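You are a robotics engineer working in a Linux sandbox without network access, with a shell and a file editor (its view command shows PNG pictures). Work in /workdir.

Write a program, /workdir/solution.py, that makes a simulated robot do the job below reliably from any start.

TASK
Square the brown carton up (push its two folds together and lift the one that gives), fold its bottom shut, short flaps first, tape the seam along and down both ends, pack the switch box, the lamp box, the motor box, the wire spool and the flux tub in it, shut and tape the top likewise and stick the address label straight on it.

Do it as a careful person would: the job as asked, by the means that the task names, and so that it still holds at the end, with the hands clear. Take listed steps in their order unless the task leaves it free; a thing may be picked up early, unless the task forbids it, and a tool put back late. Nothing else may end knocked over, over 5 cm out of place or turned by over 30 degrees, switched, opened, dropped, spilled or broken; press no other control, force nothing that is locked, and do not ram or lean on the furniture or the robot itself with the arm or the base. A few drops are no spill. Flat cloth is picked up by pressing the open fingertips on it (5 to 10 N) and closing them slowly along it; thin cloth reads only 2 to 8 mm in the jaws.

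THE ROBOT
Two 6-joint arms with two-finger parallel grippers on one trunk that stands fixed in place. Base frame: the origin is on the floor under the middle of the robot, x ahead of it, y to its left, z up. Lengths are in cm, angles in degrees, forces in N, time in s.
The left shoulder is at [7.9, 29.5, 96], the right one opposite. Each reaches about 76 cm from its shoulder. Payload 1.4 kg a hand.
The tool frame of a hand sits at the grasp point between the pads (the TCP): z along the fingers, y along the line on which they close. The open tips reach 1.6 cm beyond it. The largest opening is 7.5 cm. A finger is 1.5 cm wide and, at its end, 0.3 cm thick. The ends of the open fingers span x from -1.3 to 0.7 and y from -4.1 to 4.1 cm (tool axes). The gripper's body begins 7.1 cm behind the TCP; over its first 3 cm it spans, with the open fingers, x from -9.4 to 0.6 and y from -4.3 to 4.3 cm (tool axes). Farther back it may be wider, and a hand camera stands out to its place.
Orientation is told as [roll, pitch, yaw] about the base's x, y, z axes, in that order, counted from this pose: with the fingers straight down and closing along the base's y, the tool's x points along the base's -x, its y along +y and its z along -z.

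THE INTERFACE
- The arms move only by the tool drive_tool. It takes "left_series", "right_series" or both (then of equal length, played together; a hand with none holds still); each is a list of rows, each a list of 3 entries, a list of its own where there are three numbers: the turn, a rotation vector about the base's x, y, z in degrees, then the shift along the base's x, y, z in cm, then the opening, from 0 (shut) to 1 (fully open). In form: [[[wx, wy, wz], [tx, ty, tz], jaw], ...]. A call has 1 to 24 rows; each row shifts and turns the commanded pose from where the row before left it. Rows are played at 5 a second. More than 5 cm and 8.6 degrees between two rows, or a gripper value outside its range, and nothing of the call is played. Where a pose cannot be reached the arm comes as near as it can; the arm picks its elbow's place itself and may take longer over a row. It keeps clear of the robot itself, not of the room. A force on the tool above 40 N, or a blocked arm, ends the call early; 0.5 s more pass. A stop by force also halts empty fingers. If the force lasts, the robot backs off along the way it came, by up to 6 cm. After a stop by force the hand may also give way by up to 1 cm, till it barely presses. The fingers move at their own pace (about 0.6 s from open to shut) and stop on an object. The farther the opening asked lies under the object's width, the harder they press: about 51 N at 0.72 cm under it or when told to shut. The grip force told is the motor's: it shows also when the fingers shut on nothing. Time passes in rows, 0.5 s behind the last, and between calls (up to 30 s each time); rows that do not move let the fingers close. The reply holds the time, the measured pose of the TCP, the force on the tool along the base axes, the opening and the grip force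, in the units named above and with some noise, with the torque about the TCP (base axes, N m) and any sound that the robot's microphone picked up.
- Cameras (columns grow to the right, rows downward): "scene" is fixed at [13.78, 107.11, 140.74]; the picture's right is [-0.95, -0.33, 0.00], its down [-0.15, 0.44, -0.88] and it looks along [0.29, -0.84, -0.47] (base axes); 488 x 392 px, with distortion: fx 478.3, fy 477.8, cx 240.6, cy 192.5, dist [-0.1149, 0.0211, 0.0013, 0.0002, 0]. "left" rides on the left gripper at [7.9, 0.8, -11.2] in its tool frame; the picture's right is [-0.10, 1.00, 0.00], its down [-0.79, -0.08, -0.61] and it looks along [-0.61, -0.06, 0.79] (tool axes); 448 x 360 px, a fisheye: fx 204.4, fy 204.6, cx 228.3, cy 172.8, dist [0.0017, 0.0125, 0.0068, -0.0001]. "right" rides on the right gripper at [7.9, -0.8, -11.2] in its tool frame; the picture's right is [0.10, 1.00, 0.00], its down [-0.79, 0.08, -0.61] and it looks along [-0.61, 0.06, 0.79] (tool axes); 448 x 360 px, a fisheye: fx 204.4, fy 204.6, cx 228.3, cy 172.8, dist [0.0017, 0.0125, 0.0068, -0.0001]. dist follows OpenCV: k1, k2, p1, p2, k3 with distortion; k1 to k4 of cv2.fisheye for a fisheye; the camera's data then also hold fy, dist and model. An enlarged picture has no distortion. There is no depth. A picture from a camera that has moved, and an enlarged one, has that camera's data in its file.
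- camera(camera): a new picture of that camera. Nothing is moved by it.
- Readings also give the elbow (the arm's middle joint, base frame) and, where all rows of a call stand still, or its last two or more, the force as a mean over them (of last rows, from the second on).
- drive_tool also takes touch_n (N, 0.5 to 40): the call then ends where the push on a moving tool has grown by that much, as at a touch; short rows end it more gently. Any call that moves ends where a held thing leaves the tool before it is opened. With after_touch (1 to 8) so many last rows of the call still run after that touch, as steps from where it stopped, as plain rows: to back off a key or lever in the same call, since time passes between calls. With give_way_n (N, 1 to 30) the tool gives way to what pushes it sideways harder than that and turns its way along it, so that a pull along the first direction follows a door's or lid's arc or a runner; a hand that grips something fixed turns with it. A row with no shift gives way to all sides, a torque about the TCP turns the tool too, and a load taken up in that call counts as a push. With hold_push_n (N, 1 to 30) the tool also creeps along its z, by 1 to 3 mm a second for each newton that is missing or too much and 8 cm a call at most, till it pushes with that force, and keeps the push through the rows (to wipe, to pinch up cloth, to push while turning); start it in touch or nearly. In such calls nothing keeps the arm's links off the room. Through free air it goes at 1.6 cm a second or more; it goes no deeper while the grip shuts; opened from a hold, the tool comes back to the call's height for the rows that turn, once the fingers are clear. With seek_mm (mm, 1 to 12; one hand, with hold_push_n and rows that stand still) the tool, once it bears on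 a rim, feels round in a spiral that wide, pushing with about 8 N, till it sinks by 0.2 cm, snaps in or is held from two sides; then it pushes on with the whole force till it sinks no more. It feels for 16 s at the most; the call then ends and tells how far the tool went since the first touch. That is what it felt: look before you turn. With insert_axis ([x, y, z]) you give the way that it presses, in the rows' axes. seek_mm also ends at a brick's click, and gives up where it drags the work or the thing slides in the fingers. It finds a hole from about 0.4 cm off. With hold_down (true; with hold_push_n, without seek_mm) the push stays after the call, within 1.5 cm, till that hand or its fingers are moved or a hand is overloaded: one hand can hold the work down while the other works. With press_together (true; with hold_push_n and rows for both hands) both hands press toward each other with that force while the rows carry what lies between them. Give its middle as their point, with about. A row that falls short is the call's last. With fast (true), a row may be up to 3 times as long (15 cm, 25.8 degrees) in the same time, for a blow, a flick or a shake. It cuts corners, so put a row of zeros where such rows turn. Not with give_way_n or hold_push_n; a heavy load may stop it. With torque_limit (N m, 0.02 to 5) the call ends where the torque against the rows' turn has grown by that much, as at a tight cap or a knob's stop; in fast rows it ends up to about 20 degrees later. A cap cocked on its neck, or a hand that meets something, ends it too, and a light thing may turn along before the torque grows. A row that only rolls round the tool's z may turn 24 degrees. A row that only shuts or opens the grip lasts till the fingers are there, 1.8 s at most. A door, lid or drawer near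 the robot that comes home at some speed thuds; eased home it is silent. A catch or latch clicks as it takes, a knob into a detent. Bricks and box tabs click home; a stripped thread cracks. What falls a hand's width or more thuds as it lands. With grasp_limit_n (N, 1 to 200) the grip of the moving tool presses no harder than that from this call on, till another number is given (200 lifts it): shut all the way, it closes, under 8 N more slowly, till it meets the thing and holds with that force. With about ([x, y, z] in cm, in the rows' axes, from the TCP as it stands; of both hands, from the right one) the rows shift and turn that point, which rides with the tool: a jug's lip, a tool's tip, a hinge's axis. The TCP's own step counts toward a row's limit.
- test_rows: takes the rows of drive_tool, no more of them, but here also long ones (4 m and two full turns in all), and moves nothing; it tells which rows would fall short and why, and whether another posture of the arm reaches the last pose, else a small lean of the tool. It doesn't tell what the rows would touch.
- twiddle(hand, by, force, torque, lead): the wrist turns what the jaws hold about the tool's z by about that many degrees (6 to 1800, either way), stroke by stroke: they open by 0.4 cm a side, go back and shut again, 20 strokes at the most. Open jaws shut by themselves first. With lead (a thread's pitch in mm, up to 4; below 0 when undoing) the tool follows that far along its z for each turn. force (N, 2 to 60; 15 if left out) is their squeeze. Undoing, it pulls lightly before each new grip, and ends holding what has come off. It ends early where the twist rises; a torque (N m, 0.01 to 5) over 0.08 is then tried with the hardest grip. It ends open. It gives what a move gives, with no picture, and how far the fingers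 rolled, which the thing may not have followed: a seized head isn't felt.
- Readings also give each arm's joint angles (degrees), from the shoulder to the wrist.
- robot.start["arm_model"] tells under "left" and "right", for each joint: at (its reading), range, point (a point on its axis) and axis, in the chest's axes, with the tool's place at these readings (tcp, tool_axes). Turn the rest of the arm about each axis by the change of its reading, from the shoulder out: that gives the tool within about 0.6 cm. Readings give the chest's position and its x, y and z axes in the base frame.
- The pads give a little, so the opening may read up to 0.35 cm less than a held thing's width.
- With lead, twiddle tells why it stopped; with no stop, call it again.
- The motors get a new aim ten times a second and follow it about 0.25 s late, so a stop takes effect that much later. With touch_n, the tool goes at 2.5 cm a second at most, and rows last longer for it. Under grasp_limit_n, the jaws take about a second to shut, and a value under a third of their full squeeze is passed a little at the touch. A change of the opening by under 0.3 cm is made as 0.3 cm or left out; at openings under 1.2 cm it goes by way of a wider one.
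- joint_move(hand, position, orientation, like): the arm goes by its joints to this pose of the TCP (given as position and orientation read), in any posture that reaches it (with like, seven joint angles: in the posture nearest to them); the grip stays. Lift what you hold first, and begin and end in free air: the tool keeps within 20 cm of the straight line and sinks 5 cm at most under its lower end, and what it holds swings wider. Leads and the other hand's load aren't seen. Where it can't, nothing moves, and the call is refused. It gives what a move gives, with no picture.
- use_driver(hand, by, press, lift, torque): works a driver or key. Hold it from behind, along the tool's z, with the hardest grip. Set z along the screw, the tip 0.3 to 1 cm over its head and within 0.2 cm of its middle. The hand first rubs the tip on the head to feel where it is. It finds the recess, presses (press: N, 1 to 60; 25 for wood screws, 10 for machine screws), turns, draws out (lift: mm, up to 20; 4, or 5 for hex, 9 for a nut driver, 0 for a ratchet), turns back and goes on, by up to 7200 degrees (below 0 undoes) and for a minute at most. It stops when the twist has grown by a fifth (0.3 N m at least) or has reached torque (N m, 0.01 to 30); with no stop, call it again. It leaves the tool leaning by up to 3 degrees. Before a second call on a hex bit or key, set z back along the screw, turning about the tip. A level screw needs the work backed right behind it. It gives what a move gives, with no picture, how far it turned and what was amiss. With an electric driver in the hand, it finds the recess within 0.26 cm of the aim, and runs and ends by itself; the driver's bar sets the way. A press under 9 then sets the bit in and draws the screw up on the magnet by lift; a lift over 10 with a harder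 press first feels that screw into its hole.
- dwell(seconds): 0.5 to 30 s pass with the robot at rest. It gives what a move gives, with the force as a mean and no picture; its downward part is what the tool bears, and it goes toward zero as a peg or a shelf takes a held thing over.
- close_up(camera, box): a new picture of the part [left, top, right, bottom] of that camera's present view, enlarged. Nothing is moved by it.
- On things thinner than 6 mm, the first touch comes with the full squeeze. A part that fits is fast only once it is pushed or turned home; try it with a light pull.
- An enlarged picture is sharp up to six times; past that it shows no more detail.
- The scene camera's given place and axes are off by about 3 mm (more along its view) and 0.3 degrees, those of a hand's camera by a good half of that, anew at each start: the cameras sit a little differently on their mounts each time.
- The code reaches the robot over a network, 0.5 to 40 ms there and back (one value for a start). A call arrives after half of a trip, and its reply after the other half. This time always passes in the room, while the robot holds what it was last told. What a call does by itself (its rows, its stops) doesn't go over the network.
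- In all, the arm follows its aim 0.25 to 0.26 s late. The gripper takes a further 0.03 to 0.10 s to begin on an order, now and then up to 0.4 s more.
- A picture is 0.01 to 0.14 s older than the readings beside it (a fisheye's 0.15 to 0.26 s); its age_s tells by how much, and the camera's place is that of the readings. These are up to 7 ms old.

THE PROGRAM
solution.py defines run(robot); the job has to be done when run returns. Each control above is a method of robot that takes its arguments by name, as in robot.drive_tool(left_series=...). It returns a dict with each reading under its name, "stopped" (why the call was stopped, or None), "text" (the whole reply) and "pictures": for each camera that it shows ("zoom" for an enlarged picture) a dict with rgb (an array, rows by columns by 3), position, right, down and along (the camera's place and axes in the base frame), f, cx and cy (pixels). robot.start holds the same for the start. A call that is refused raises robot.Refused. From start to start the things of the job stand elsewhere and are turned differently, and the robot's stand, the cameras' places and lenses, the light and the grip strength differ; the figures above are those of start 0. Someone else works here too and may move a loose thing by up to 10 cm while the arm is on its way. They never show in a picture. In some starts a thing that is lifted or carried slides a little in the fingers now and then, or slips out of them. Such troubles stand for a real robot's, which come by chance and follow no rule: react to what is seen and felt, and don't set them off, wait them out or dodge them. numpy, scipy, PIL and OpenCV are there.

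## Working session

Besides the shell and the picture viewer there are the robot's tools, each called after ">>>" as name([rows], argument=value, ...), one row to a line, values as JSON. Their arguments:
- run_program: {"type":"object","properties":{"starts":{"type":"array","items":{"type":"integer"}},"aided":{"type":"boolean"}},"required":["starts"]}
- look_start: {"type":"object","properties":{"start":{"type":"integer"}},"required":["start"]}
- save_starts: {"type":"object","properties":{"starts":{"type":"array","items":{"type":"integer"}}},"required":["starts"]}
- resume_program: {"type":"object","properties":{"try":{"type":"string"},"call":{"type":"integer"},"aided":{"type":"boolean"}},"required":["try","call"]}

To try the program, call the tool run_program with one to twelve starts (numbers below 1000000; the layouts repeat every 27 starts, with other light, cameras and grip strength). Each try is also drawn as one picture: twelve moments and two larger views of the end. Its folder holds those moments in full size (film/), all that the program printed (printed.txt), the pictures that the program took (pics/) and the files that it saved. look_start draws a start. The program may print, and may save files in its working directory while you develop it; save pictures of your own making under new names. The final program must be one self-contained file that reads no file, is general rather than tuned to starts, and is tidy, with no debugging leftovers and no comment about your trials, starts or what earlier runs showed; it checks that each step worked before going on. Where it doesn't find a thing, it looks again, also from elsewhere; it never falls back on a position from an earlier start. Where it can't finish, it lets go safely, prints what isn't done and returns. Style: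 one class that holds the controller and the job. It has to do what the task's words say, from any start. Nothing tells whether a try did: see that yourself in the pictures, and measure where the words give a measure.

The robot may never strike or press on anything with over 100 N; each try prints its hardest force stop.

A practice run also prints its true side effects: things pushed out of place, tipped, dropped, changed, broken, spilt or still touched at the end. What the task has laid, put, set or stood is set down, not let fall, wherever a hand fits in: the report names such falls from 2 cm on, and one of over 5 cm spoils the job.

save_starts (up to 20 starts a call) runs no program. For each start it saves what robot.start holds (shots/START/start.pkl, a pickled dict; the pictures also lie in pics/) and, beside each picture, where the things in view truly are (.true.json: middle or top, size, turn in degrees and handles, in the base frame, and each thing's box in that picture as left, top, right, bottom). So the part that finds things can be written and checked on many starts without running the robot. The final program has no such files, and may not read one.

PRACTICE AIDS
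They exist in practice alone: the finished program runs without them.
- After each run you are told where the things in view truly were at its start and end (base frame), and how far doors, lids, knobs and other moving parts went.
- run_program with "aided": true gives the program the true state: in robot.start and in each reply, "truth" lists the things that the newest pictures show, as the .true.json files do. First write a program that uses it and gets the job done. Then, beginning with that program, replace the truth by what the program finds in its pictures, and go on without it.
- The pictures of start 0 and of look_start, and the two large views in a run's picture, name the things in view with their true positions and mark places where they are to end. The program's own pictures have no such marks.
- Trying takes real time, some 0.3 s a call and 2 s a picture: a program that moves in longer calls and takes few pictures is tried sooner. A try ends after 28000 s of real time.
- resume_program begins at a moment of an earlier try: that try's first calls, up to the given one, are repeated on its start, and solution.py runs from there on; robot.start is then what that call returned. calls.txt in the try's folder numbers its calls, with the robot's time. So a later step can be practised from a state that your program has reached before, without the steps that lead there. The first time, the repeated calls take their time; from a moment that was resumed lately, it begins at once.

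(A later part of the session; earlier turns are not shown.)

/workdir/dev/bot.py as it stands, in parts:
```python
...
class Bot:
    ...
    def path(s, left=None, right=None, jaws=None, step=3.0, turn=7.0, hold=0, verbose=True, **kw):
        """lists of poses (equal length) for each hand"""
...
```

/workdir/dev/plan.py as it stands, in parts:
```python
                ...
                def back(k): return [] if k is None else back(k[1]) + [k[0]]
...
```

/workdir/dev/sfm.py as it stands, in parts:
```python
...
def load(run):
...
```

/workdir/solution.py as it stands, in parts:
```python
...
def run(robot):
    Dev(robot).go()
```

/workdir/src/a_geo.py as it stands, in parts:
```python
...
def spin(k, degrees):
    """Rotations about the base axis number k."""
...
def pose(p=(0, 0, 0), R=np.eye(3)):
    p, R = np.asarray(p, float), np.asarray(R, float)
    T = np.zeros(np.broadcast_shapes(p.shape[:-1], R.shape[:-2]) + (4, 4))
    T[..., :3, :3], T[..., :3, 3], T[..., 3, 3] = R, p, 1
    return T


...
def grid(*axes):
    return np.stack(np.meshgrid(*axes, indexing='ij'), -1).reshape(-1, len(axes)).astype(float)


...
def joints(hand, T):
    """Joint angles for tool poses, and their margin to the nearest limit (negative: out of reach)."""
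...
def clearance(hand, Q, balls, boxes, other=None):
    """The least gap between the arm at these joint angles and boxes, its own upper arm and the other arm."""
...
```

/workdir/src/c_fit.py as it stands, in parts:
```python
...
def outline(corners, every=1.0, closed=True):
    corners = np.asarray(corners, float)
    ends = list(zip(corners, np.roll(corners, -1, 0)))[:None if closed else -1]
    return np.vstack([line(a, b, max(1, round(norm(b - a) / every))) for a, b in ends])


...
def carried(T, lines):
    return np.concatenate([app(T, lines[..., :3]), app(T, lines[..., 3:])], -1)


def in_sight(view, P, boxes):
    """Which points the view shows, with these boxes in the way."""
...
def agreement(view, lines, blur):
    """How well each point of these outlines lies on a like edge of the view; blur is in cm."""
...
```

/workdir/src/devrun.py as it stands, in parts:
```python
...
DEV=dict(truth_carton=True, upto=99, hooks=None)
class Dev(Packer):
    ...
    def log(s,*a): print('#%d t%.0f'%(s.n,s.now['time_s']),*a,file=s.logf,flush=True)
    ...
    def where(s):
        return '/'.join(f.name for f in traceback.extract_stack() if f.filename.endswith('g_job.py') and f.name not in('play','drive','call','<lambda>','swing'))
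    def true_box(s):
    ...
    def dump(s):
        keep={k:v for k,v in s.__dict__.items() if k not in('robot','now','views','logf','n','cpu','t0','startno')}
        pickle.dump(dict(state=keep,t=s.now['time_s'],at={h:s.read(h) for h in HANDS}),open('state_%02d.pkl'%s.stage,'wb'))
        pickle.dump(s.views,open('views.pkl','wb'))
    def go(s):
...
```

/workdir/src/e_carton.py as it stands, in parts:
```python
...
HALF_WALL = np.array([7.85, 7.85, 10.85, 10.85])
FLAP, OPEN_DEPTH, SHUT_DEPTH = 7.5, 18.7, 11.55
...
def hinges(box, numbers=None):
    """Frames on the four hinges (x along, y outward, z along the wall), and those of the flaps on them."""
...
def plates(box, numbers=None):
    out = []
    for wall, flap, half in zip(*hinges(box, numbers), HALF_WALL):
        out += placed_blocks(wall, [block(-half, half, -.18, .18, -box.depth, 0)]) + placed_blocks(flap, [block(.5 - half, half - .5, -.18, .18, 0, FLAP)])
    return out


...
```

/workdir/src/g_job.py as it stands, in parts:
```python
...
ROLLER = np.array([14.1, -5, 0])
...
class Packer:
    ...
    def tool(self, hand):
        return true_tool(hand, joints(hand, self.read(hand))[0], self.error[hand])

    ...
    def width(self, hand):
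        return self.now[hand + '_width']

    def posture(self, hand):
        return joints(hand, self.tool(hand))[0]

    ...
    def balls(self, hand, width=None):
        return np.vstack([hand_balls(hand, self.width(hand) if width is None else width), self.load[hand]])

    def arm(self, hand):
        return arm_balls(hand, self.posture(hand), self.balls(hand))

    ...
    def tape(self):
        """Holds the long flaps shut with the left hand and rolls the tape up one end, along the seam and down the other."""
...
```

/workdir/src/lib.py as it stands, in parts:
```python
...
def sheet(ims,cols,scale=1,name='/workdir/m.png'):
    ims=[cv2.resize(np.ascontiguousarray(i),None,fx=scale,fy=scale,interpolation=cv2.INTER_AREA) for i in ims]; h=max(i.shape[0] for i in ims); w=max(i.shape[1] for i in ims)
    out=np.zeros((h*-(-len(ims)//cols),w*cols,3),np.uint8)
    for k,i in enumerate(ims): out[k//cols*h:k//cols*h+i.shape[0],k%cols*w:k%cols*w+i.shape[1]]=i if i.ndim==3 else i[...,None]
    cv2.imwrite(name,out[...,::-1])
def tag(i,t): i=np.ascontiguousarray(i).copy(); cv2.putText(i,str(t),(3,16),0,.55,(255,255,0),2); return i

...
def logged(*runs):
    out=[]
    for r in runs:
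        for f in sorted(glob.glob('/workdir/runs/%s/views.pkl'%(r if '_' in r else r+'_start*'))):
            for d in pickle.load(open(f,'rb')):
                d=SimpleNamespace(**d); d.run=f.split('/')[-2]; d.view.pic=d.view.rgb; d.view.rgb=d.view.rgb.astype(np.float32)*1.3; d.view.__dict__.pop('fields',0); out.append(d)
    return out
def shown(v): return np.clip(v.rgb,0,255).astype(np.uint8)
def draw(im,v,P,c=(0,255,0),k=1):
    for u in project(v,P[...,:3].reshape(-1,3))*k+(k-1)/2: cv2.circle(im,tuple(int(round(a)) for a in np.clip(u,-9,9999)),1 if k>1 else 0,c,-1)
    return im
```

View /workdir/m.png

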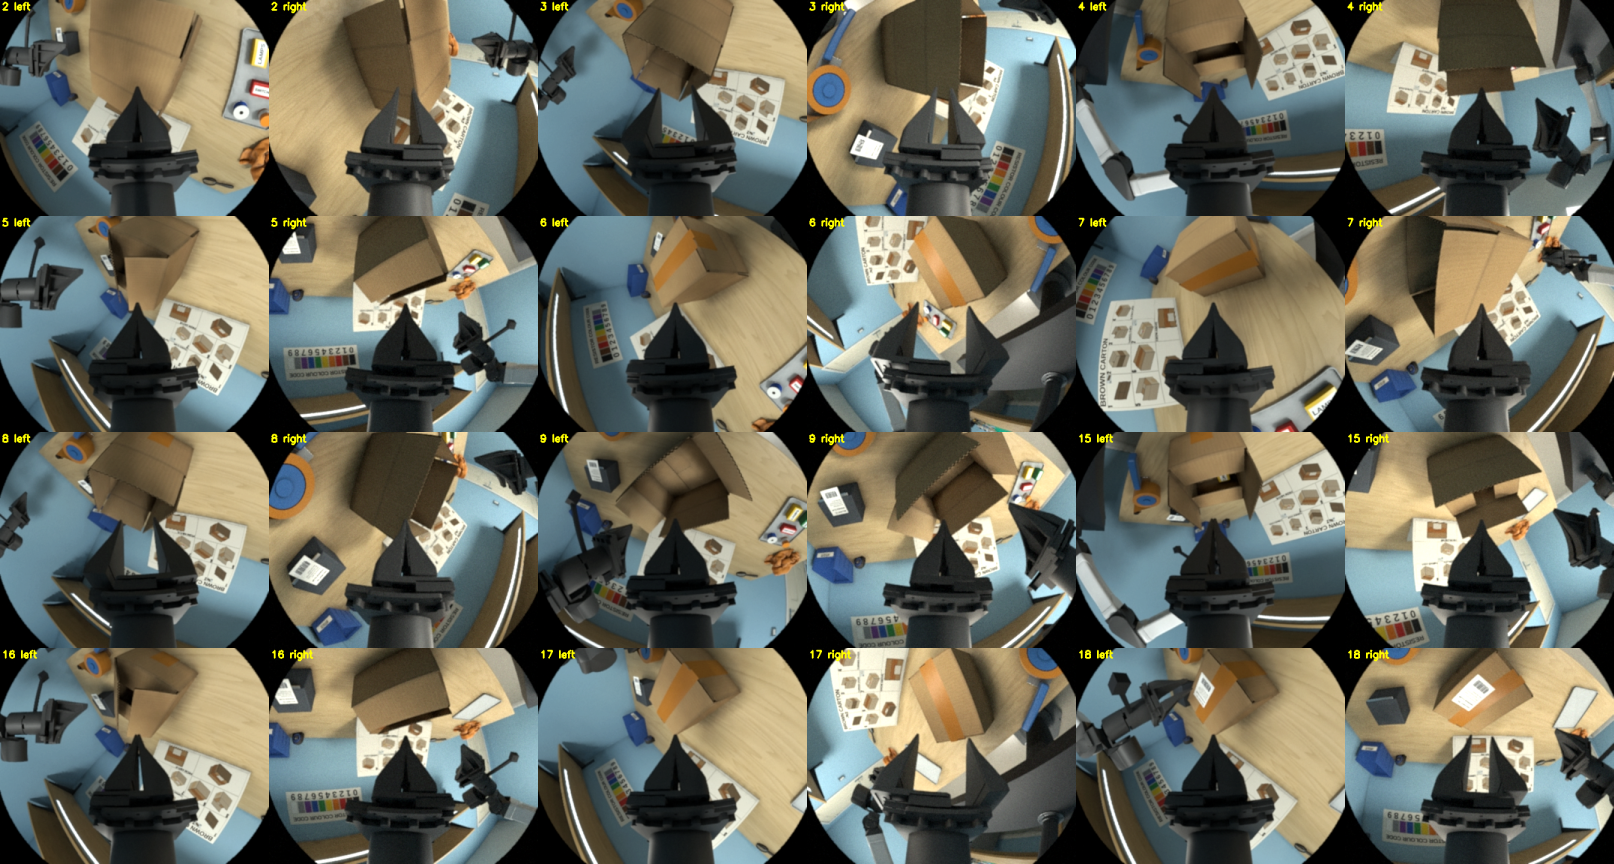

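```bash
cd /workdir; export OMP_NUM_THREADS=1 OPENBLAS_NUM_THREADS=1; cat >> src/e_carton.py <<'E'


def carton_lines(box, numbers):
    """The edges of the walls, then those of each flap."""
    walls, flaps = hinges(box, numbers)
    parts = [[], []]
    for k, half in enumerate(HALF_WALL):
        foot, side = .4 * (k < N) - box.depth, half - (.5 if k < N else .15)
        parts[0].append(carried(walls[..., k, None, :, :], outline([(-half, .15, -.4), (-half, .15, foot), (half, .15, foot)], 1.2, False)))
        parts[1].append(carried(flaps[..., k, None, :, :], outline([(-side, 0, 0), (-side, 0, FLAP), (side, 0, FLAP), (side, 0, 0)])))
    return [np.concatenate(parts[0], -2)] + parts[1]


def flap_angle(views, box, numbers, k):
    """The angle at which a flap fits the views best; one that is hidden stays as it was thought to be."""
    angles, scores = np.arange(-90, 131, 4.), []
    for angle in angles:
        guess = np.r_[numbers[:4 + k], angle, numbers[5 + k:]]
        lines, solids = carton_lines(box, guess)[1 + k], plates(box, guess)
        scores.append(sum(((agreement(v, lines, .25) - .2) * in_sight(v, lines[:, :3], solids)).sum() for v in views))
    return angles[np.argmax(scores - np.minimum(np.abs(angles - box.numbers[4 + k]), 25) / 4)]


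def fit_carton(views, box, doubt):
    """The carton's numbers as the views show them, and how well they fit."""
    def settle(guess, doubt, blurs, tries):
        return fit(views, lambda g: np.concatenate(carton_lines(box, g), -2), guess, doubt, lambda g: plates(box, g), blurs, .005, tries)

    numbers, _ = settle(box.numbers, [doubt, doubt, 4 * doubt, 2, 2, 2, 2, 2], (1.2, .8, .5, .3, .3), 600)
    for k in (N, F, L, R):
        numbers[4 + k] = flap_angle(views, box, numbers, k)
    return settle(numbers, [.3, .3, 1, 1.5, 3, 3, 3, 3], (.3, .2, .15, .15, 0, 0), 400)
E
grep -n "^def app" -A4 src/a_geo.py
cat > t4.py <<'E'
import sys; sys.path.insert(0,'src')
from lib import *
D=[d for d in logged(*sys.argv[1:]) if 'carton_views' in d.where]; E=[]; ims=[]
for a,b in zip(D[::2],D[1::2]):
    tb=b.true_box or a.true_box
    if tb is None: continue
    t=time.process_time(); V=[a.view,b.view]; n,s=fit_carton(V,a.box,2 if a.box.lying else 1.2); e=n-tb.numbers; E.append(e)
    bad=(np.abs(e)>[.5,.5,1.5,1.5,6,6,6,6]).any()
    if bad or len(E)<12: print(a.run,a.stage,'%.2f'%s,e.round(1),'prior',(a.box.numbers-tb.numbers).round(0),'%.1fs'%(time.process_time()-t),'BAD'*int(bad))
    if (bad or len(E) in(1,2,5)) and len(ims)<8:
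        for v in V:
            L_=np.concatenate(carton_lines(tb,tb.numbers)); im=shown(v); draw(im,v,L_[in_sight(v,L_[:,:3],plates(tb))]); 
            L_=np.concatenate(carton_lines(tb,n)); draw(im,v,L_[in_sight(v,L_[:,:3],plates(tb,n))],(255,0,0)); ims.append(tag(im[:220,70:400],a.run[4:]+' %d'%a.stage))
E=np.array(E); print(len(E),'mean',E.mean(0),'sd',E.std(0),'max',np.abs(E).max(0)); sheet(ims,4,1.2)
E
python t4.py 088
```

```text
76:def app(T, p):
77-    """Points p (..., n, 3), or one point, carried by the pose or poses T."""
78-    p = np.asarray(p, float)
79-    if p.ndim == 1:
80-        return T[..., :3, :3] @ p + T[..., :3, 3]Traceback (most recent call last):
  File "/workdir/t4.py", line 7, in <module>
    t=time.process_time(); V=[a.view,b.view]; n,s=fit_carton(V,a.box,2 if a.box.lying else 1.2); e=n-tb.numbers; E.append(e)
                                                  ~~~~~~~~~~^^^^^^^^^^^^^^^^^^^^^^^^^^^^^^^^^^^
  File "/workdir/src/e_carton.py", line 69, in fit_carton
    numbers, _ = settle(box.numbers, [doubt, doubt, 4 * doubt, 2, 2, 2, 2, 2], (1.2, .8, .5, .3, .3), 600)
                 ~~~~~~^^^^^^^^^^^^^^^^^^^^^^^^^^^^^^^^^^^^^^^^^^^^^^^^^^^^^^^^^^^^^^^^^^^^^^^^^^^^^^^^^^^
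  File "/workdir/src/e_carton.py", line 67, in settle
    return fit(views, lambda g: np.concatenate(carton_lines(box, g), -2), guess, doubt, lambda g: plates(box, g), blurs, .005, tries)
  File "/workdir/src/c_fit.py", line 114, in fit
    seen = [in_sight(v, P, solids(best) if solids else []) for v in views]
            ~~~~~~~~^^^^^^^^^^^^^^^^^^^^^^^^^^^^^^^^^^^^^^
  File "/workdir/src/c_fit.py", line 73, in in_sight
    seen = sample(view.free, project(view, P), cv2.INTER_NEAREST) > 0
                             ~~~~~~~^^^^^^^^^
  File "/workdir/src/b_cam.py", line 17, in project
    p = (P - view.T[:3, 3]) @ view.T[:3, :3]
         ~~^~~~~~~~~~~~~~~
ValueError: operands could not be broadcast together with shapes (1,3,6) (3,) 
```

```bash
cd /workdir; export OMP_NUM_THREADS=1 OPENBLAS_NUM_THREADS=1; sed -i 's/\[..., k, None, :, :\]/[..., k, :, :]/' src/e_carton.py; python t4.py 088
```

```text
088_start0 2 0.64 [-0.   0.3 -0.4  4.2 -1.5  2.8  4.6 -0.4] prior [-1. -1.  1.  7.  0.  0. -0.  0.] 0.9s BAD
088_start0 3 0.81 [ 0.1  0.1  0.7  2.   2.6 -2.  -3.6  2. ] prior [ 1. -1. -0. -8.  0.  0. -0.  1.] 0.9s BAD
088_start0 4 0.81 [ 0.4 -0.1  1.3 -0.6  0.4  4.   0.7 -0.2] prior [-0.  0. -1. -2.  0.  0.  2.  0.] 0.9s 
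088_start0 4 0.79 [ 0.3 -0.  -0.2  2.4 -2.4  1.8  2.   0.8] prior [ 0. -1.  1. -4. -2. -3. -0.  0.] 1.0s BAD
088_start0 5 0.82 [ 0.2 -0.2 -0.1  3.9 -4.9 -3.8 -0.1  0.3] prior [-1.  0. -8.  2.  3.  0. -0. -1.] 0.9s BAD
088_start0 6 0.77 [  0.2  -0.1  -0.4  -0.8  -4.3  -3.8 -17.4   3.3] prior [-1.  1. -3. -1. -0. -3. -0. -0.] 1.0s BAD
088_start0 7 0.78 [-0.1 -0.3  0.3  0.5  0.7  8.1 -0.3 -5.4] prior [ 1.  4. -2.  2.  0.  0. -1. -1.] 0.9s BAD
088_start0 8 0.81 [-0.2 -0.3 -0.1 -0.9 -0.3  4.   1.2 -0.1] prior [-0. -0.  1.  0.  0.  0. -1.  2.] 0.9s 
088_start0 9 0.84 [-0.2  0.2  0.4  0.4  2.7 -6.7  0.8  1.8] prior [ 0. -0. -1.  0. -1. -2.  0.  0.] 0.9s BAD
088_start13 2 0.63 [-0.1 -0.1 -0.7  0.3 -0.4 -0.3  3.1  1.3] prior [-1. -2.  1.  7.  0. -0. -0.  0.] 0.9s 
088_start13 3 0.78 [ 0.3  0.1  0.4  3.2  0.6  1.1 -3.3  0.8] prior [ 0. -0.  0. -6.  0. -0. -0. -1.] 0.9s BAD
088_start13 6 0.78 [  0.1  -0.2  -0.6  -1.   -6.   -1.4 -18.3   0.1] prior [ 0.  1. -2. -1.  0. -0. -0. -0.] 1.0s BAD
088_start2 5 0.93 [-0.4  0.1 -0.7  2.8 -8.  -5.2 -1.2 -0.1] prior [ -1.   0. -10.   1.   2.   4.  -1.  -1.] 1.0s BAD
088_start2 6 0.80 [ -0.   -0.   -0.2  -1.3  -2.3  -0.8 -17.4   3. ] prior [-0.  1. -1. -0. -2. -0. -0. -0.] 1.0s BAD
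088_start2 15 0.83 [-0.  -0.   0.2 -1.6 -0.1  3.1  1.4  0.4] prior [-0. -0. -0. -0. -4. -2.  0.  0.] 1.0s BAD
088_start2 16 0.81 [  0.   -0.    0.1   2.6  -0.5 -62.    0.1   1.9] prior [-0.  0. -2.  0.  0.  0. -1. -0.] 0.9s BAD
088_start2 18 0.71 [ -0.4  -0.    0.5   1.4 -10.7 -11.1   1.3 -20.7] prior [ 0.  0. -0.  0.  0.  0.  0.  0.] 1.0s BAD
088_start20 2 0.81 [-0.   0.1 -0.1  1.6 -0.5 -1.6  1.1 -2.1] prior [-0. -2.  2.  7.  0.  0. -0.  0.] 0.9s BAD
088_start20 3 0.84 [ 0.3  0.2  0.7 -0.2  2.9 -6.   6.9 -1.4] prior [ 0. -1. -0. -6.  0.  0. -1.  2.] 0.9s BAD
088_start20 4 0.83 [ 0.3 -0.2 -0.7  1.7 -2.8  1.4  6.7 -2.1] prior [ 1. -1.  0.  1. -3. -4.  2.  2.] 1.0s BAD
088_start20 5 0.81 [ 0.4 -0.1 -1.1  2.7 -5.3 -2.4 -2.4 -0.7] prior [-0.  1. -6.  1.  4.  2. -1. -1.] 1.0s BAD
088_start20 6 0.62 [  0.4  -0.3   0.3  -1.3  -7.3  -2.8 -19.3   1.4] prior [-0.  1. -2. -0.  0. -2. -0. -0.] 1.0s BAD
088_start25 2 0.78 [-0.   0.1 -0.7  0.6 -3.2  2.2  1.9 -9. ] prior [-0. -1.  0.  7.  0. -0. -0.  0.] 0.9s BAD
088_start25 3 0.78 [ 0.   0.2  0.8  1.5  2.4 -3.1 -2.9 -0.6] prior [ 1. -0.  1. -5.  0. -0. -0. -1.] 1.0s BAD
088_start25 4 0.83 [ 0.3 -0.1 -0.8  1.9 -0.7  2.6  0.7 -0.8] prior [ 1. -1. -0.  1.  1. -3.  2.  2.] 1.0s BAD
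088_start25 5 0.80 [ 0.3 -0.1 -0.2  2.5 -4.8 -2.5 -1.3 -1.3] prior [-1.  0. -6.  0.  1.  0. -1. -1.] 1.0s BAD
088_start25 6 0.76 [  0.2  -0.1  -0.6  -1.7  -6.4  -4.4 -17.9  16.9] prior [-0.  1. -2. -0.  0. -3. -0. -0.] 1.0s BAD
088_start3 3 0.76 [ 0.   0.5  1.6 -1.3  4.4 -3.6  3.   3.7] prior [ 1. -1. -0. -7.  0. -0. -1.  1.] 0.9s BAD
088_start3 5 0.87 [ 0.5 -0.3 -0.2  2.4 -2.5 -1.7 -1.1 -0.8] prior [-1.  0. -7.  2. -0.  0. -1. -1.] 1.0s BAD
088_start3 6 0.82 [   0.1   -0.    -0.5   -0.5 -122.8   -4.6   -2.3   -0.7] prior [-0.  1. -3.  0. -0. -4. -0. -0.] 1.0s BAD
088_start3 7 0.71 [ 0.1  0.1 -1.   1.6 -2.1  2.9 -2.3 -0.9] prior [ 1.  3. -4.  1.  0.  0. -1. -1.] 1.0s BAD
54 mean [ 0.06 -0.01 -0.13  0.56 -3.25 -1.54 -1.09 -0.31] sd [ 0.21  0.18  0.6   1.44 16.73  9.02  5.91  4.21] max [  0.51   0.52   1.61   4.19 122.83  61.97  19.34  20.68]
```

View /workdir/m.png

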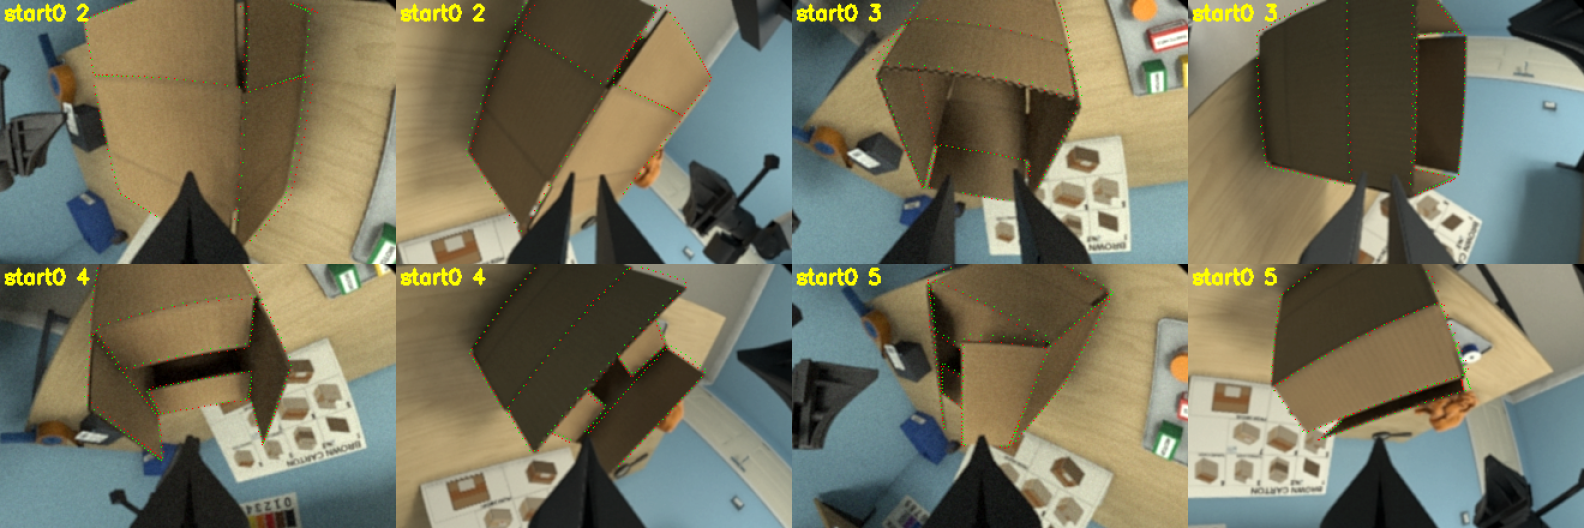

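```bash
cd /workdir; export OMP_NUM_THREADS=1 OPENBLAS_NUM_THREADS=1; for s in 0 3 13 20 25; do echo "-- $s"; grep -v "roll (\|found\|NOT\|==" runs/088_start$s/log.txt | grep "^#" | sed 's/off.*//; s/tilt.*//; s/(the readings.*//' | cut -c1-170; done
cat > t5.py <<'E'
import sys; sys.path.insert(0,'src')
from lib import *
d=logged('088_start2'); M={x.view.hand:x.view.mount for x in d}
for hand in HANDS:
  for z,far in ((97,26),(93,32),(93,36),(85,32),(82,36)):
    o=[]
    for el in (45,55,65,75,85):
        G = grid(range(-180,180,15), [el], np.arange(-180, 180, 10)); back = spin(2, G[:, 0]) @ spin(1, -G[:, 1])
        T = pose([43,0,z] + far * back[..., 0], back @ spin(1, -90) @ spin(2, G[:, 2]) @ spin(0, -20)) @ inv(M[hand])
        Q,m=joints(hand,T); ok=m>5; o.append('%d:%.0f(%d..)'%(el,m.max(),len(set(G[ok,0]))))
    print(hand,z,far,*o)
E
python t5.py
```

```text
-- 0
#60 t82   spots [ 45.5 -14.  -90. ] [ 44.3  -3.  -35. ] [ 38.8 -64.5  15. ] edge 32.8
#113 t221   carton true [ 41.   -4.2 -93.4  -2.    0.    0.    0.1   0. ] 
#127 t247   carton true [ 43.7  -1.9 -35.    5.8   0.    0.    0.4  -1.2] 
#150 t278   carton true [ 44.2  -2.  -34.4  -1.3   0.    0.   -1.5  -1.4] 
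#176 t320   carton true [ 43.8  -0.8 -35.4   2.5  91.9  93.3  -1.3  -1.5] 
#194 t346   carton true [ 44.3  -1.3 -27.    1.   89.2  93.2  50.3  50.8] 
#238 t435   ! play tape/roll None heard: snap
#253 t472   carton true [ 44.9  -2.  -24.3   1.7  90.4  93.   90.3  90.2] 
#264 t495   carton true [ 43.6  -5.4 -22.1  -1.7   0.   -0.    0.7   1.4] 
#278 t523   carton true [ 44.6  -3.  -35.6  -1.7   0.   -0.    1.   -2.4] 
#294 t547   carton true [ 44.5  -2.9 -34.2  -1.7 -38.6 -38.1   1.   -2.4] 
#335 t601 FAILED packing the flux tub .py", line 90, in go
-- 3
#60 t81   spots [ 45.5   0.  -90. ] [ 43.   0. -35.] [ 36.6 -46.5 -90. ] edge 27.6
#114 t227   carton true [ 40.9   8.2 -92.9  -2.3   0.    0.1   0.8   0. ] 
#120 t241   beyond reach left stand_up -3 [ 36.  51.  17.  91.  97. -12.]
#128 t254   carton true [ 42.3   0.7 -34.7   4.9   0.    0.1   0.7  -1. ] 
#149 t282   carton true [ 43.   -0.1 -34.5  -1.3   0.    0.1  -0.3  -0.9] 
#175 t322   carton true [ 42.1   1.  -36.3   2.5  87.5  93.9  -1.4  -2.1] 
#193 t348   carton true [ 42.8   0.7 -28.9   0.8  87.6  93.9  50.7  50.9] 
#226 t416   ! play tape/roll None heard: snap
#234 t427   ! play tape/roll None heard: snap
#249 t462   carton true [ 43.2  -0.5 -26.3   0.8  90.4  93.8  90.2  90.3] 
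#260 t483   carton true [ 42.1  -3.  -22.7  -0.8   0.    0.    0.9   1.3] 
#275 t510   carton true [ 42.7  -0.2 -35.4  -0.8   0.    0.    0.9  -1. ] 
#291 t537   carton true [ 42.5   0.  -34.6  -0.9 -38.9 -39.2   0.9  -1. ] 
#332 t590 FAILED packing the flux tub .py", line 90, in go
-- 13
#60 t82   spots [ 45.5   5.  -90. ] [ 44.3   0.  -35. ] [ 41.8 -34.5 -67.5] edge 32.8
#114 t227   carton true [ 41.2  14.3 -91.4  -2.3   0.    0.1   0.2   0. ] 
#117 t244   slow travel stand_up 7s
#120 t247   ! play stand_up/arrive None left hand out of reach, approached as far as the arm can: row 1 (row 1: joint 3, 4 at its end (1 is at the shoulder); short by 0.5
#129 t261   carton true [ 44.2   0.  -35.3   3.6   0.    0.1   0.4   1.1] 
#155 t303   carton true [ 43.7   1.2 -34.8   2.5  88.5  90.6  -1.4  -1.4] 
#173 t328   carton true [ 44.4   0.9 -28.4   1.3  88.5  90.6  50.6  50.8] 
#213 t407   ! play tape/roll None heard: snap
#227 t437   carton true [ 44.4  -0.  -26.7   2.1  90.   90.4  90.3  90.1] 
#239 t465   carton true [ 42.9  -3.3 -24.1  -2.1   0.2   0.    0.8   1.1] 
#253 t492   carton true [ 44.3  -0.4 -35.4  -2.1   0.2   0.    0.7  -1. ] 
#269 t517   carton true [ 44.2  -0.  -35.1  -2.1 -39.1 -38.6   0.7  -1.1] 
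#294 t543 FAILED packing the flux tub .py", line 90, in go
-- 20
#60 t80   spots [ 45.5  -9.  -90. ] [ 43.   0. -35.] [ 31.4 -61.5   7.5] edge 22.4
#112 t220   carton true [ 40.4   1.  -91.5  -2.2   0.    0.    0.1   0. ] 
#125 t245   carton true [ 42.6   0.6 -34.8   3.8   0.    0.    0.6  -1.7] 
#151 t286   carton true [ 41.8   1.1 -34.9   2.5  93.2  94.3  -1.4  -4.2] 
#169 t312   carton true [ 42.2   0.5 -28.8   2.   89.1  92.1  50.7  50.9] 
#212 t401   ! play tape/roll None heard: snap
#227 t440   carton true [ 42.5  -0.2 -26.9   2.2  90.   92.   90.3  90.1] 
#238 t463   carton true [ 41.1  -3.4 -25.4  -2.2  -0.   -0.    1.1   1.3] 
#252 t490   carton true [ 43.2  -0.3 -34.8  -2.2   0.   -0.    1.1  -2.8] 
#268 t516   carton true [ 43.   -0.1 -33.8  -2.2 -40.5 -39.6   1.1  -2.8] 
#309 t572 FAILED packing the flux tub .py", line 90, in go
-- 25
#60 t81   spots [ 45.5   4.  -90. ] [ 43.   0. -35.] [ 36.6 -37.5 -90. ] edge 27.6
#104 t198   beyond reach left square_up/push_folds -1 [-15.  55.  45.  89.  64. -20.]
#113 t229   carton true [ 41.2  13.1 -93.4  -2.1   0.    0.1   0.3   0. ] 
#116 t247   slow travel stand_up 6s
#126 t263   carton true [ 42.3   0.5 -35.5   3.4   0.    0.1   0.3   1. ] 
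#152 t305   carton true [ 41.7   1.6 -35.4   2.5  89.4  93.3  -1.4  -1.3] 
#170 t332   carton true [ 42.5   1.2 -29.    2.2  88.6  93.3  51.   51.1] 
#217 t418   ! play tape/roll None heard: snap
#231 t448   carton true [ 42.7   0.6 -26.9   2.5  90.   93.1  90.3  90.1] 
#243 t475   carton true [ 41.4  -2.1 -25.1  -2.5   0.   -0.    0.9   1.5] 
#257 t502   carton true [ 43.3  -0.2 -35.   -2.5   0.   -0.    0.9  -0.5] 
#273 t528   carton true [ 43.1  -0.  -33.8  -2.5 -39.3 -40.7   0.9  -0.5] 
#298 t555 FAILED packing the flux tub .py", line 90, in go
left 97 26 45:47(10..) 55:37(10..) 65:25(9..) 75:13(7..) 85:1(0..)
left 93 32 45:48(8..) 55:37(9..) 65:25(8..) 75:13(6..) 85:-3(0..)
left 93 36 45:41(8..) 55:31(8..) 65:16(6..) 75:5(1..) 85:-11(0..)
left 85 32 45:55(10..) 55:49(10..) 65:37(11..) 75:25(12..) 85:12(10..)
left 82 36 45:51(10..) 55:47(10..) 65:36(10..) 75:24(10..) 85:10(6..)
right 97 26 45:47(10..) 55:37(10..) 65:26(9..) 75:14(7..) 85:1(0..)
right 93 32 45:48(8..) 55:36(9..) 65:25(8..) 75:12(5..) 85:-4(0..)
right 93 36 45:41(8..) 55:31(8..) 65:16(6..) 75:4(0..) 85:-12(0..)
right 85 32 45:55(10..) 55:48(10..) 65:37(11..) 75:25(10..) 85:12(9..)
right 82 36 45:51(10..) 55:47(10..) 65:35(10..) 75:23(10..) 85:9(6..)
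```

```bash
cd /workdir; export OMP_NUM_THREADS=1 OPENBLAS_NUM_THREADS=1; awk '/== 6/{on=1} /== 7/{on=0} on' runs/088_start3/log.txt | cut -c1-150;  awk '/== 17/{on=1} /== 18/{on=0} on' runs/088_start2/log.txt | cut -c1-150; cat > t1.py <<'E'
import sys; sys.path.insert(0,'src')
from lib import *
ims=[]
for run,st in (('088_start3',6),('088_start3',7),('088_start2',17),('088_start2',18)):
  for d in logged(run):
    if 'carton_views' in d.where and d.stage==st: ims.append(tag(shown(d.view)[:200,100:360],'%d %s'%(d.stage,d.view.hand)))
sheet(ims,4,1.6)
E
python t1.py
```

```text
#193 t348 == 6 taping the bottom real 671 cpu 76
#195 t352   found tape gun [ 36.4 -46.8 -89.8] off [ 0.2 -0.  -0.1] 0.2 1.28
#214 t388   roll (9.2, 2, -20) [9.2 0.4 2.2] box [-0.  -0.   0.3] gun off [-0.2 -0.1  0.1]
#219 t395   roll (0.5, 1.3, -20) [2.2 0.2 1.3] box [-0.  -0.1  0.1] gun off [-0.2 -0.1  0.3]
#226 t416   ! play tape/roll None heard: snap
#232 t424   roll (-12.1, -5.6, 52) [-10.7  -0.   -5. ] box [ 0.3 -0.9  1.9] gun off [-1.1  0.2 -0.6]
#233 t425   roll (-12.1, -5.6, 44) [-10.5  -0.5  -5. ] box [ 0.4 -1.2  2.6] gun off [-1.1  0.1 -0.6]
#234 t427   ! play tape/roll None heard: snap
#234 t427   roll (-12.1, -5.6, 36) [-10.5  -0.3  -5.2] box [ 0.4 -1.2  2.6] gun off [-1.1  0.1 -0.5]
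#236 t430   roll (-16.5, -5.6, 36) [-16.4   0.   -5.6] box [ 0.4 -1.2  2.6] gun off [-0.7  0.1 -0.7]
#249 t462   carton true [ 43.2  -0.5 -26.3   0.8  90.4  93.8  90.2  90.3] tilt 0 dz 0.0  off [-0.4  1.2 -2.6  0.  -0.4 -3.8 -0.2 -0.3]
#426 t804 == 17 taping the top real 1363 cpu 106
#428 t806   found tape gun [ 29.9 -20.7 -67.7] off [ 0.3 -0.1  0. ] 0.3 1.19
#447 t842   roll (9.2, 2, -20) [9.5 0.7 1.9] box [-0.   0.1 -0.1] gun off [-0.  -0.6  0.1]
#452 t849   roll (0.5, 1.3, -20) [2.1 0.2 1.1] box [-0.   0.1 -0.1] gun off [ 0.  -0.4  0.1]
#465 t879   roll (-12.1, -5.6, 52) [-11.5   0.1  -4.8] box [ 0. -0.  0.] gun off [-0.7 -0.1 -0.6]
#466 t880   ! play tape/roll None heard: snap, rip, snap, rip
#466 t880   roll (-12.1, -5.6, 44) [-11.5   0.1  -5.1] box [ 0. -0.  0.] gun off [-0.7 -0.1 -0.5]
#468 t884   roll (-16.5, -5.6, 44) [-16.6   0.1  -5.2] box [ 0.  -0.   0.1] gun off [-0.3 -0.1 -0.6]
#471 t891   ! play tape None heard: snap
#480 t908   carton true [ 43.2  -0.6 -32.6  -2.1  93.8  92.   90.3  90.3] tilt 0 dz -0.2  off [-0.   0.2  0.2 -0.  -3.8 -2.  -0.3 -0.3]
```

View /workdir/m.png

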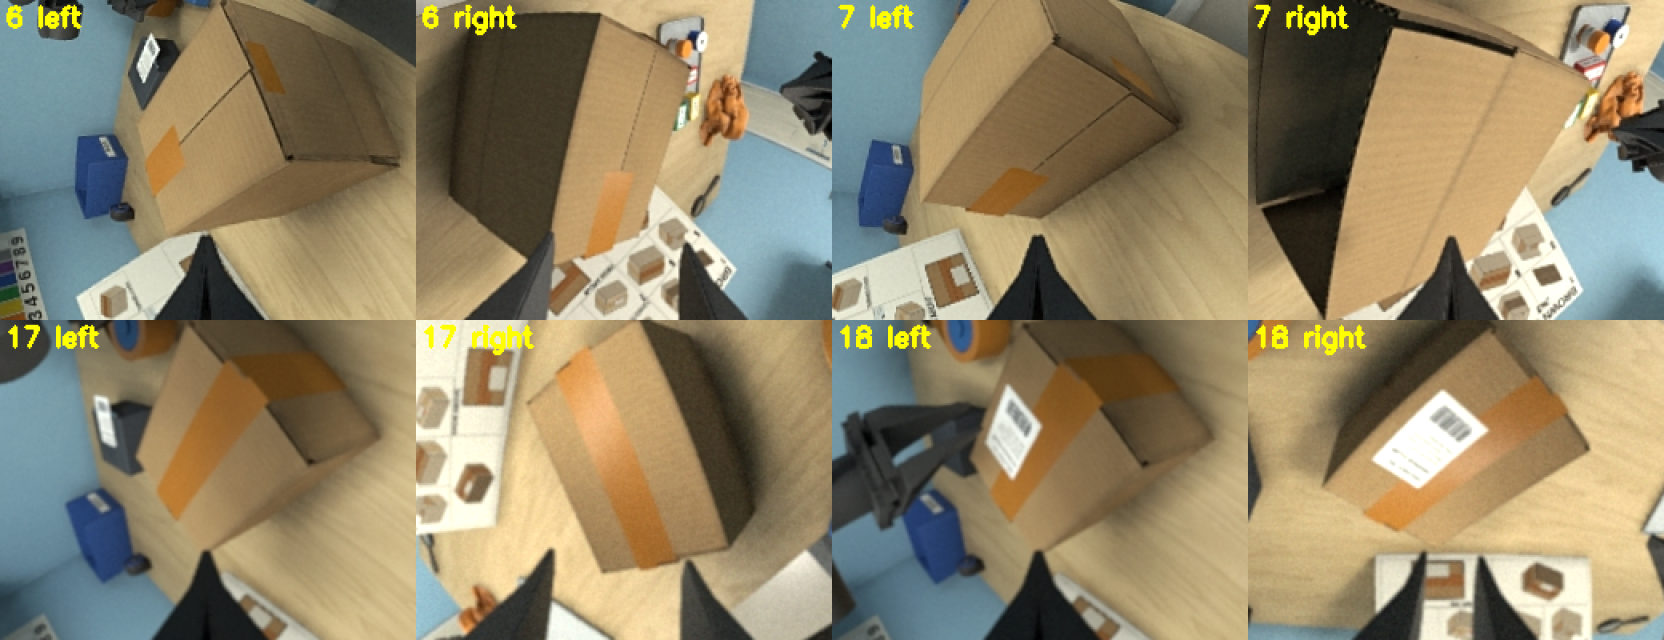

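```bash
cd /workdir; ls runs/088_start3/pics | sed -n '1,6p'; ls runs/088_start3/pics | wc -l; sed -n '215,236p' runs/088_start3/calls.txt | cut -c1-100 | tr '\n' ';'; ls runs/088_start3/film; du -sh runs | tail -1; df -h /workdir | tail -1
```

```text
000_left.json
000_left.png
000_right.json
000_right.png
000_scene.json
000_scene.png
150
215 389.0 s drive_tool;216 390.3 s drive_tool;217 391.8 s drive_tool;218 393.1 s drive_tool;219 394.7 s drive_tool;220 397.4 s drive_tool;221 402.3 s drive_tool;222 404.9 s drive_tool;223 407.4 s drive_tool;224 410.7 s drive_tool;225 413.4 s drive_tool;226 415.8 s drive_tool;227 417.1 s drive_tool;228 418.2 s drive_tool;229 419.5 s drive_tool;230 421.1 s drive_tool;231 422.2 s drive_tool;232 423.5 s drive_tool;233 425.0 s drive_tool;234 426.6 s drive_tool;235 428.1 s drive_tool;236 429.8 s drive_tool;00_0s.png
01_24s.png
02_50s.png
03_75s.png
04_130s.png
05_168s.png
06_198s.png
07_260s.png
08_325s.png
09_402s.png
10_497s.png
11_590s.png
1.3G	runs
/dev/vda        252G  2.8G   79G   4% /
```

```bash
cd /workdir; cat >> src/devrun.py <<'E'

def trace_tape(zoom=True):
    ims=[]
    def hook(s,ways):
        if not s.where().endswith('roll'): return
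        S=rim(s.true_box() or s.box); G=inv(S)@s.tool('right')@inv(s.grasp); g=s.fresh.get('blue tape gun'); snd=re.findall(r'heard: (.*)',s.now['text'])
        W=inv(S)@np.reshape(ways['right'],(-1,4,4))[-1]@inv(s.grasp)
        s.log('    roller',app(G,ROLLER).round(1),'aim',app(W,ROLLER).round(1),'lean %.0f side %.0f'%(np.degrees(np.arctan2(G[0,0],-G[2,0])),np.degrees(np.arcsin(G[1,0]))),'gun off',(app(inv(S),g['centre'])-G[:3,3]).round(1) if g else '','F',(S[:3,:3].T@s.now['right_contact_force']).round(),'w %.2f'%s.width('right'),'flaps',(s.true_box() or s.box).numbers[6:].round(),'gap %.1f'%clearance('right',s.posture('right'),s.balls('right'),[],s.arm('left')),snd)
        if zoom:
            p=s.now['pictures']; ims.append([p[k]['rgb'] for k in('left','right','scene') if k in p]); pickle.dump(ims,open('tape.pkl','wb'))
    DEV['hooks']=hook
E
cat > solution.py <<'E'
import sys; sys.path.insert(0,'/workdir/src')
from devrun import *
def run(robot):
    trace_tape(); DEV['upto']=7
    Dev(robot).go()
E
```

```text
(no output)
```

>>> resume_program(try="088_start3", call=193, aided=true)

```text
start 3: the program ran to its end; ended at 462 s after 56 calls; force stops 0; side effects: none; picture: runs/089_start3/film.png
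truly, at the start (base frame, cm): brown carton middle [50.7, 14.8, 74.2], turned -77.0 degrees; switch box middle [49.1, 40.6, 75.6], turned -85.0 degrees; brown carton inside top [45.9, 13.7, 81.8], turned -77.0 degrees; lamp box middle [57.4, 44.7, 75.7], turned 4.0 degrees; motor box middle [57.2, 37.1, 76.1], turned -1.0 degrees; wire spool middle [41.4, 44.4, 75.8], turned 92.0 degrees; flux tub middle [41.9, 36.4, 76.3], turned -88.0 degrees; address label middle [48.9, -37.3, 81.5], turned -108.0 degrees; brown carton back bottom flap middle [44.9, -1.9, 75.1], turned to 0.0 degrees (shut 90.0, open 0.0); brown carton front bottom flap middle [41.6, 12.7, 74.2], turned to 0.0 degrees (shut 90.0, open 0.0); brown carton left bottom flap middle [41.3, 15.7, 74.8], turned to 0.0 degrees (shut 90.0, open 0.0); brown carton back wall middle [54.0, 0.2, 75.1], turned to 178.0 degrees (shut 90.0, open 0.0); blue tape gun middle [48.5, -19.4, 76.9], turned 13.0 degrees; brown carton left wall middle [50.0, 17.7, 74.8], turned to 2.0 degrees (shut 90.0, open 0.0); brown carton back top flap middle [63.2, 2.2, 75.1], turned to 0.0 degrees (shut 90.0, open 0.0); brown carton front top flap middle [59.9, 16.9, 74.2], turned to 0.0 degrees (shut 90.0, open 0.0)
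truly, at the end (base frame, cm): brown carton middle [39.5, -6.8, 87.1], turned -27.0 degrees; switch box middle [49.1, 40.6, 75.6], turned -85.0 degrees; brown carton inside top [43.0, 0.0, 92.1], turned -27.0 degrees; lamp box middle [57.4, 44.7, 75.7], turned 4.0 degrees; motor box middle [57.2, 37.1, 76.1], turned -1.0 degrees; wire spool middle [41.4, 44.4, 75.8], turned 92.0 degrees; flux tub middle [41.9, 36.4, 76.3], turned -88.0 degrees; address label middle [48.9, -37.3, 81.5], turned -108.0 degrees; brown carton front bottom flap middle [41.3, -3.4, 92.7], turned to 90.2 degrees (shut 90.0, open 0.0); brown carton left bottom flap middle [37.0, 3.0, 92.3], turned to 90.7 degrees (shut 90.0, open 0.0); brown carton back bottom flap middle [45.0, 3.3, 92.7], turned to 90.4 degrees (shut 90.0, open 0.0); brown carton left wall middle [33.6, 4.8, 87.1], turned to 89.1 degrees (shut 90.0, open 0.0); brown carton back wall middle [46.7, 6.7, 87.1], turned to 90.9 degrees (shut 90.0, open 0.0); brown carton front top flap middle [39.6, -6.8, 77.8], turned to 1.2 degrees (shut 90.0, open 0.0); brown carton left top flap middle [33.6, 4.8, 78.2], turned to 0.0 degrees (shut 90.0, open 0.0); brown carton back top flap middle [46.8, 6.8, 77.8], turned to -1.7 degrees (shut 90.0, open 0.0)
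truly, parts that move: brown carton back bottom flap turns from 90 (shut) to 0 (open) degrees: 0 at the start, -14.8 to 90.5 on the way, 90.4 at the end; brown carton front bottom flap turns from 90 (shut) to 0 (open) degrees: 0 at the start, -2.9 to 90.5 on the way, 90.2 at the end; brown carton left bottom flap turns from 90 (shut) to 0 (open) degrees: 0 at the start, 0 to 154.8 on the way, 90.7 at the end; brown carton back wall turns from 90 (shut) to 0 (open) degrees: 178 at the start, 45 to 178 on the way, 90.9 at the end; brown carton left wall turns from 90 (shut) to 0 (open) degrees: 2 at the start, 2 to 135 on the way, 89.1 at the end; brown carton back top flap turns from 90 (shut) to 0 (open) degrees: 0 at the start, -2.1 to 1.3 on the way, -1.7 at the end; brown carton front top flap turns from 90 (shut) to 0 (open) degrees: 0 at the start, -0.1 to 1.4 on the way, 1.2 at the end; brown carton left top flap turns from 90 (shut) to 0 (open) degrees: 0 at the start, 0 to 0 on the way, 0 at the end
done
```

```bash
cd /workdir; cut -c1-200 runs/089_start3/log.txt
```

```text
#0 t348 resume (np.float64(0.05766114533138214), '/workdir/runs/088_start3/state_06.pkl')
#0 t348 == 6 taping the bottom real 0 cpu 0
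#2 t352   found tape gun [ 36.3 -46.7 -89.6] off [ 0.1 -0.1 -0.1] 0.4 1.25
#16 t380     roller [12.8 -0.1 -5.2] aim [14.2  1.3 -2.5] lean -20 side -0 gun off [-0.1 -0.1  0.1] F [ 7.  4. -3.] w 2.18 flaps [90. 90.] gap 18.9 []
#17 t382     roller [11.4 -0.2 -5.2] aim [ 5.  -1.2 -2. ] lean -21 side -0 gun off [ 0.3 -0.2  0.1] F [ 9.  1. -2.] w 2.18 flaps [90. 90.] gap 17.6 ['rip']
#18 t383     roller [11.5  0.  -3.4] aim [ 5.  -1.1  0.4] lean -22 side -1 gun off [ 0.3 -0.2  0.2] F [ 6.  0. -5.] w 2.18 flaps [90. 90.] gap 17.2 ['rip']
#19 t385     roller [11.8 -0.  -0.9] aim [9.1 0.2 2.4] lean -21 side -1 gun off [-0.  -0.2  0.1] F [ 1. -1. -7.] w 2.18 flaps [90. 90.] gap 16.9 []
#20 t386     roller [10.  -0.7  2.4] aim [10.4  0.5  4.9] lean -24 side -2 gun off [-0.1 -0.1  0. ] F [-0. -1. -4.] w 2.18 flaps [90. 90.] gap 14.4 []
#21 t388     roller [9.6 0.5 2.1] aim [10.6  1.8  4.9] lean -20 side 0 gun off [-0.4  0.  -0. ] F [ 8.  6. -2.] w 2.18 flaps [90. 90.] gap 14.1 []
#21 t388   roll (9.2, 2, -20) [9.5 0.5 2.1] box [-0.  -0.   0.1] gun off [-0.4  0.  -0. ]
#22 t389     roller [9.6 0.4 1.4] aim [10.9  0.8  2.4] lean -20 side 0 gun off [-0.5  0.   0.2] F [ 1.  1. -1.] w 2.18 flaps [90. 90.] gap 14.4 []
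#23 t390     roller [9.8 0.3 1.2] aim [11.2 -0.  -0. ] lean -19 side 0 gun off [-0.6  0.1  0.4] F [2. 2. 5.] w 2.18 flaps [90. 90.] gap 14.6 []
#24 t392     roller [ 7.9 -0.1  1.3] aim [ 8.4 -0.3  0. ] lean -18 side 1 gun off [-0.2 -0.1  0.3] F [2. 1. 3.] w 2.18 flaps [90. 90.] gap 12.7 ['rip']
#25 t393     roller [5.6 0.  1.3] aim [ 5.8 -0.3 -0. ] lean -18 side 1 gun off [-0.2 -0.1  0.2] F [3. 2. 3.] w 2.18 flaps [90. 90.] gap 10.5 ['rip']
#26 t394     roller [2.2 0.3 1.3] aim [ 2.2 -0.4 -0. ] lean -17 side 1 gun off [-0.2 -0.1  0.2] F [-0. -1.  2.] w 2.18 flaps [90. 90.] gap 7.2 ['rip']
#26 t394   roll (0.5, 1.3, -20) [2.2 0.3 1.3] box [-0.  -0.   0.3] gun off [-0.2 -0.1  0.2]
#30 t407     roller [-0.7  0.6  1.4] aim [-1.5 -0.4 -0.3] lean -4 side 0 gun off [-0.3 -0.1  0.1] F [ 1.  1. -1.] w 2.18 flaps [90. 90.] gap 2.1 []
#31 t411     roller [-4.2  0.4  1.4] aim [-5.7 -1.7 -1.3] lean 16 side -0 gun off [-0.4 -0.   0.1] F [0. 1. 3.] w 2.18 flaps [90. 90.] gap 1.6 []
#32 t413   ! play tape/roll None heard: snap
#32 t413     roller [-7.6  0.2  1.4] aim [-8.8 -1.6 -1.5] lean 30 side -0 gun off [-0.5  0.1 -0.1] F [ 2. -1.  2.] w 2.18 flaps [90. 90.] gap 2.5 ['snap']
#33 t416     roller [-9.9  0.3  1.5] aim [-11.1  -0.1  -0.3] lean 45 side -1 gun off [-0.6  0.1 -0.3] F [2. 1. 4.] w 2.18 flaps [90. 90.] gap 5.2 []
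#34 t417     roller [-11.7   0.   -0.2] aim [-11.5   1.9   3.4] lean 46 side -1 gun off [-0.7  0.1 -0.6] F [ 2. -3. -6.] w 2.18 flaps [90. 90.] gap 5.7 []
#35 t418     roller [-13.1   0.8   0.8] aim [-13.    2.6   4.6] lean 49 side 0 gun off [-0.8  0.1 -0.7] F [ 2. -3. -5.] w 2.18 flaps [90. 90.] gap 5.4 []
#36 t420     roller [-13.2   0.8  -0.7] aim [-13.1   2.4   2.5] lean 51 side 0 gun off [-0.7  0.1 -0.7] F [ 1.  0. -3.] w 2.18 flaps [90. 90.] gap 5.2 []
#37 t421     roller [-11.3  -0.3  -0.6] aim [-8.4 -0.5  3.2] lean 54 side -4 gun off [-1.1  0.2 -0.7] F [-2. -3. -6.] w 2.18 flaps [90. 90.] gap 5.8 ['rip']
#38 t422     roller [-11.4   0.8  -2.4] aim [-8.4  0.4  1.2] lean 53 side -3 gun off [-1.   0.1 -0.6] F [-3. -3. -2.] w 2.18 flaps [90. 90.] gap 4.8 []
#39 t424     roller [-11.4   0.9  -4.9] aim [-8.4  0.5 -1.5] lean 53 side -3 gun off [-1.   0.1 -0.7] F [-3.  1. -3.] w 2.18 flaps [90. 90.] gap 4.9 []
#39 t424   roll (-12.1, -5.6, 52) [-10.8   0.1  -4.9] box [ 0.3 -0.7  1.8] gun off [-1.   0.1 -0.7]
#40 t425     roller [-11.4   0.4  -5. ] aim [-8.   0.2 -1.2] lean 46 side -3 gun off [-1.   0.2 -0.7] F [-4.  2. -5.] w 2.18 flaps [90. 90.] gap 6.7 []
#40 t425   roll (-12.1, -5.6, 44) [-10.8  -0.4  -5. ] box [ 0.3 -0.7  1.8] gun off [-1.   0.2 -0.7]
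#41 t426   ! play tape/roll None heard: snap
#41 t426     roller [-11.4   0.5  -5.2] aim [-7.5  0.9 -0.8] lean 38 side -2 gun off [-1.   0.2 -0.6] F [-4.  1. -5.] w 2.18 flaps [90. 90.] gap 6.1 ['snap']
#41 t426   roll (-12.1, -5.6, 36) [-10.8  -0.3  -5.2] box [ 0.3 -0.7  1.8] gun off [-1.   0.1 -0.6]
#42 t428     roller [-12.8   1.   -5.4] aim [-12.7   3.7  -1.3] lean 36 side -1 gun off [-0.6  0.1 -0.6] F [ 2. -3. -4.] w 2.18 flaps [90. 90.] gap 6.1 []
#43 t430     roller [-17.1   1.1  -5.6] aim [-17.2   3.5  -1.8] lean 36 side -1 gun off [-0.6  0.1 -0.7] F [ 2. -2. -4.] w 2.18 flaps [90. 90.] gap 6.0 []
#43 t430   roll (-16.5, -5.6, 36) [-16.5   0.   -5.6] box [ 0.3 -0.7  1.9] gun off [-0.6  0.1 -0.7]
#56 t462   carton true [ 43.1  -0.1 -27.1   0.9  90.7  93.8  90.2  90.4] tilt 0 dz 0.0  off [-0.3  0.8 -1.8 -0.1 -0.7 -3.8 -0.2 -0.4]
#56 t462 == done real 212 cpu 4
```

```bash
cd /workdir; export OMP_NUM_THREADS=1 OPENBLAS_NUM_THREADS=1; cat > t1.py <<'E'
import sys; sys.path.insert(0,'src')
from lib import *
I=pickle.load(open('runs/089_start3/tape.pkl','rb')); print(len(I),len(I[0]),[i.shape for i in I[0]])
sheet([tag(I[k][j],k) for j in range(len(I[0])) for k in (10,11,12,13)],4,.9)
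E
python t1.py
```

```text
25 0 []Traceback (most recent call last):
  File "/workdir/t1.py", line 4, in <module>
    sheet([tag(I[k][j],k) for j in range(len(I[0])) for k in (10,11,12,13)],4,.9)
    ~~~~~^^^^^^^^^^^^^^^^^^^^^^^^^^^^^^^^^^^^^^^^^^^^^^^^^^^^^^^^^^^^^^^^^^^^^^^^
  File "/workdir/src/lib.py", line 11, in sheet
    ims=[cv2.resize(np.ascontiguousarray(i),None,fx=scale,fy=scale,interpolation=cv2.INTER_AREA) for i in ims]; h=max(i.shape[0] for i in ims); w=max(i.shape[1] for i in ims)
                                                                                                                  ~~~^^^^^^^^^^^^^^^^^^^^^^^^^
ValueError: max() iterable argument is empty
```

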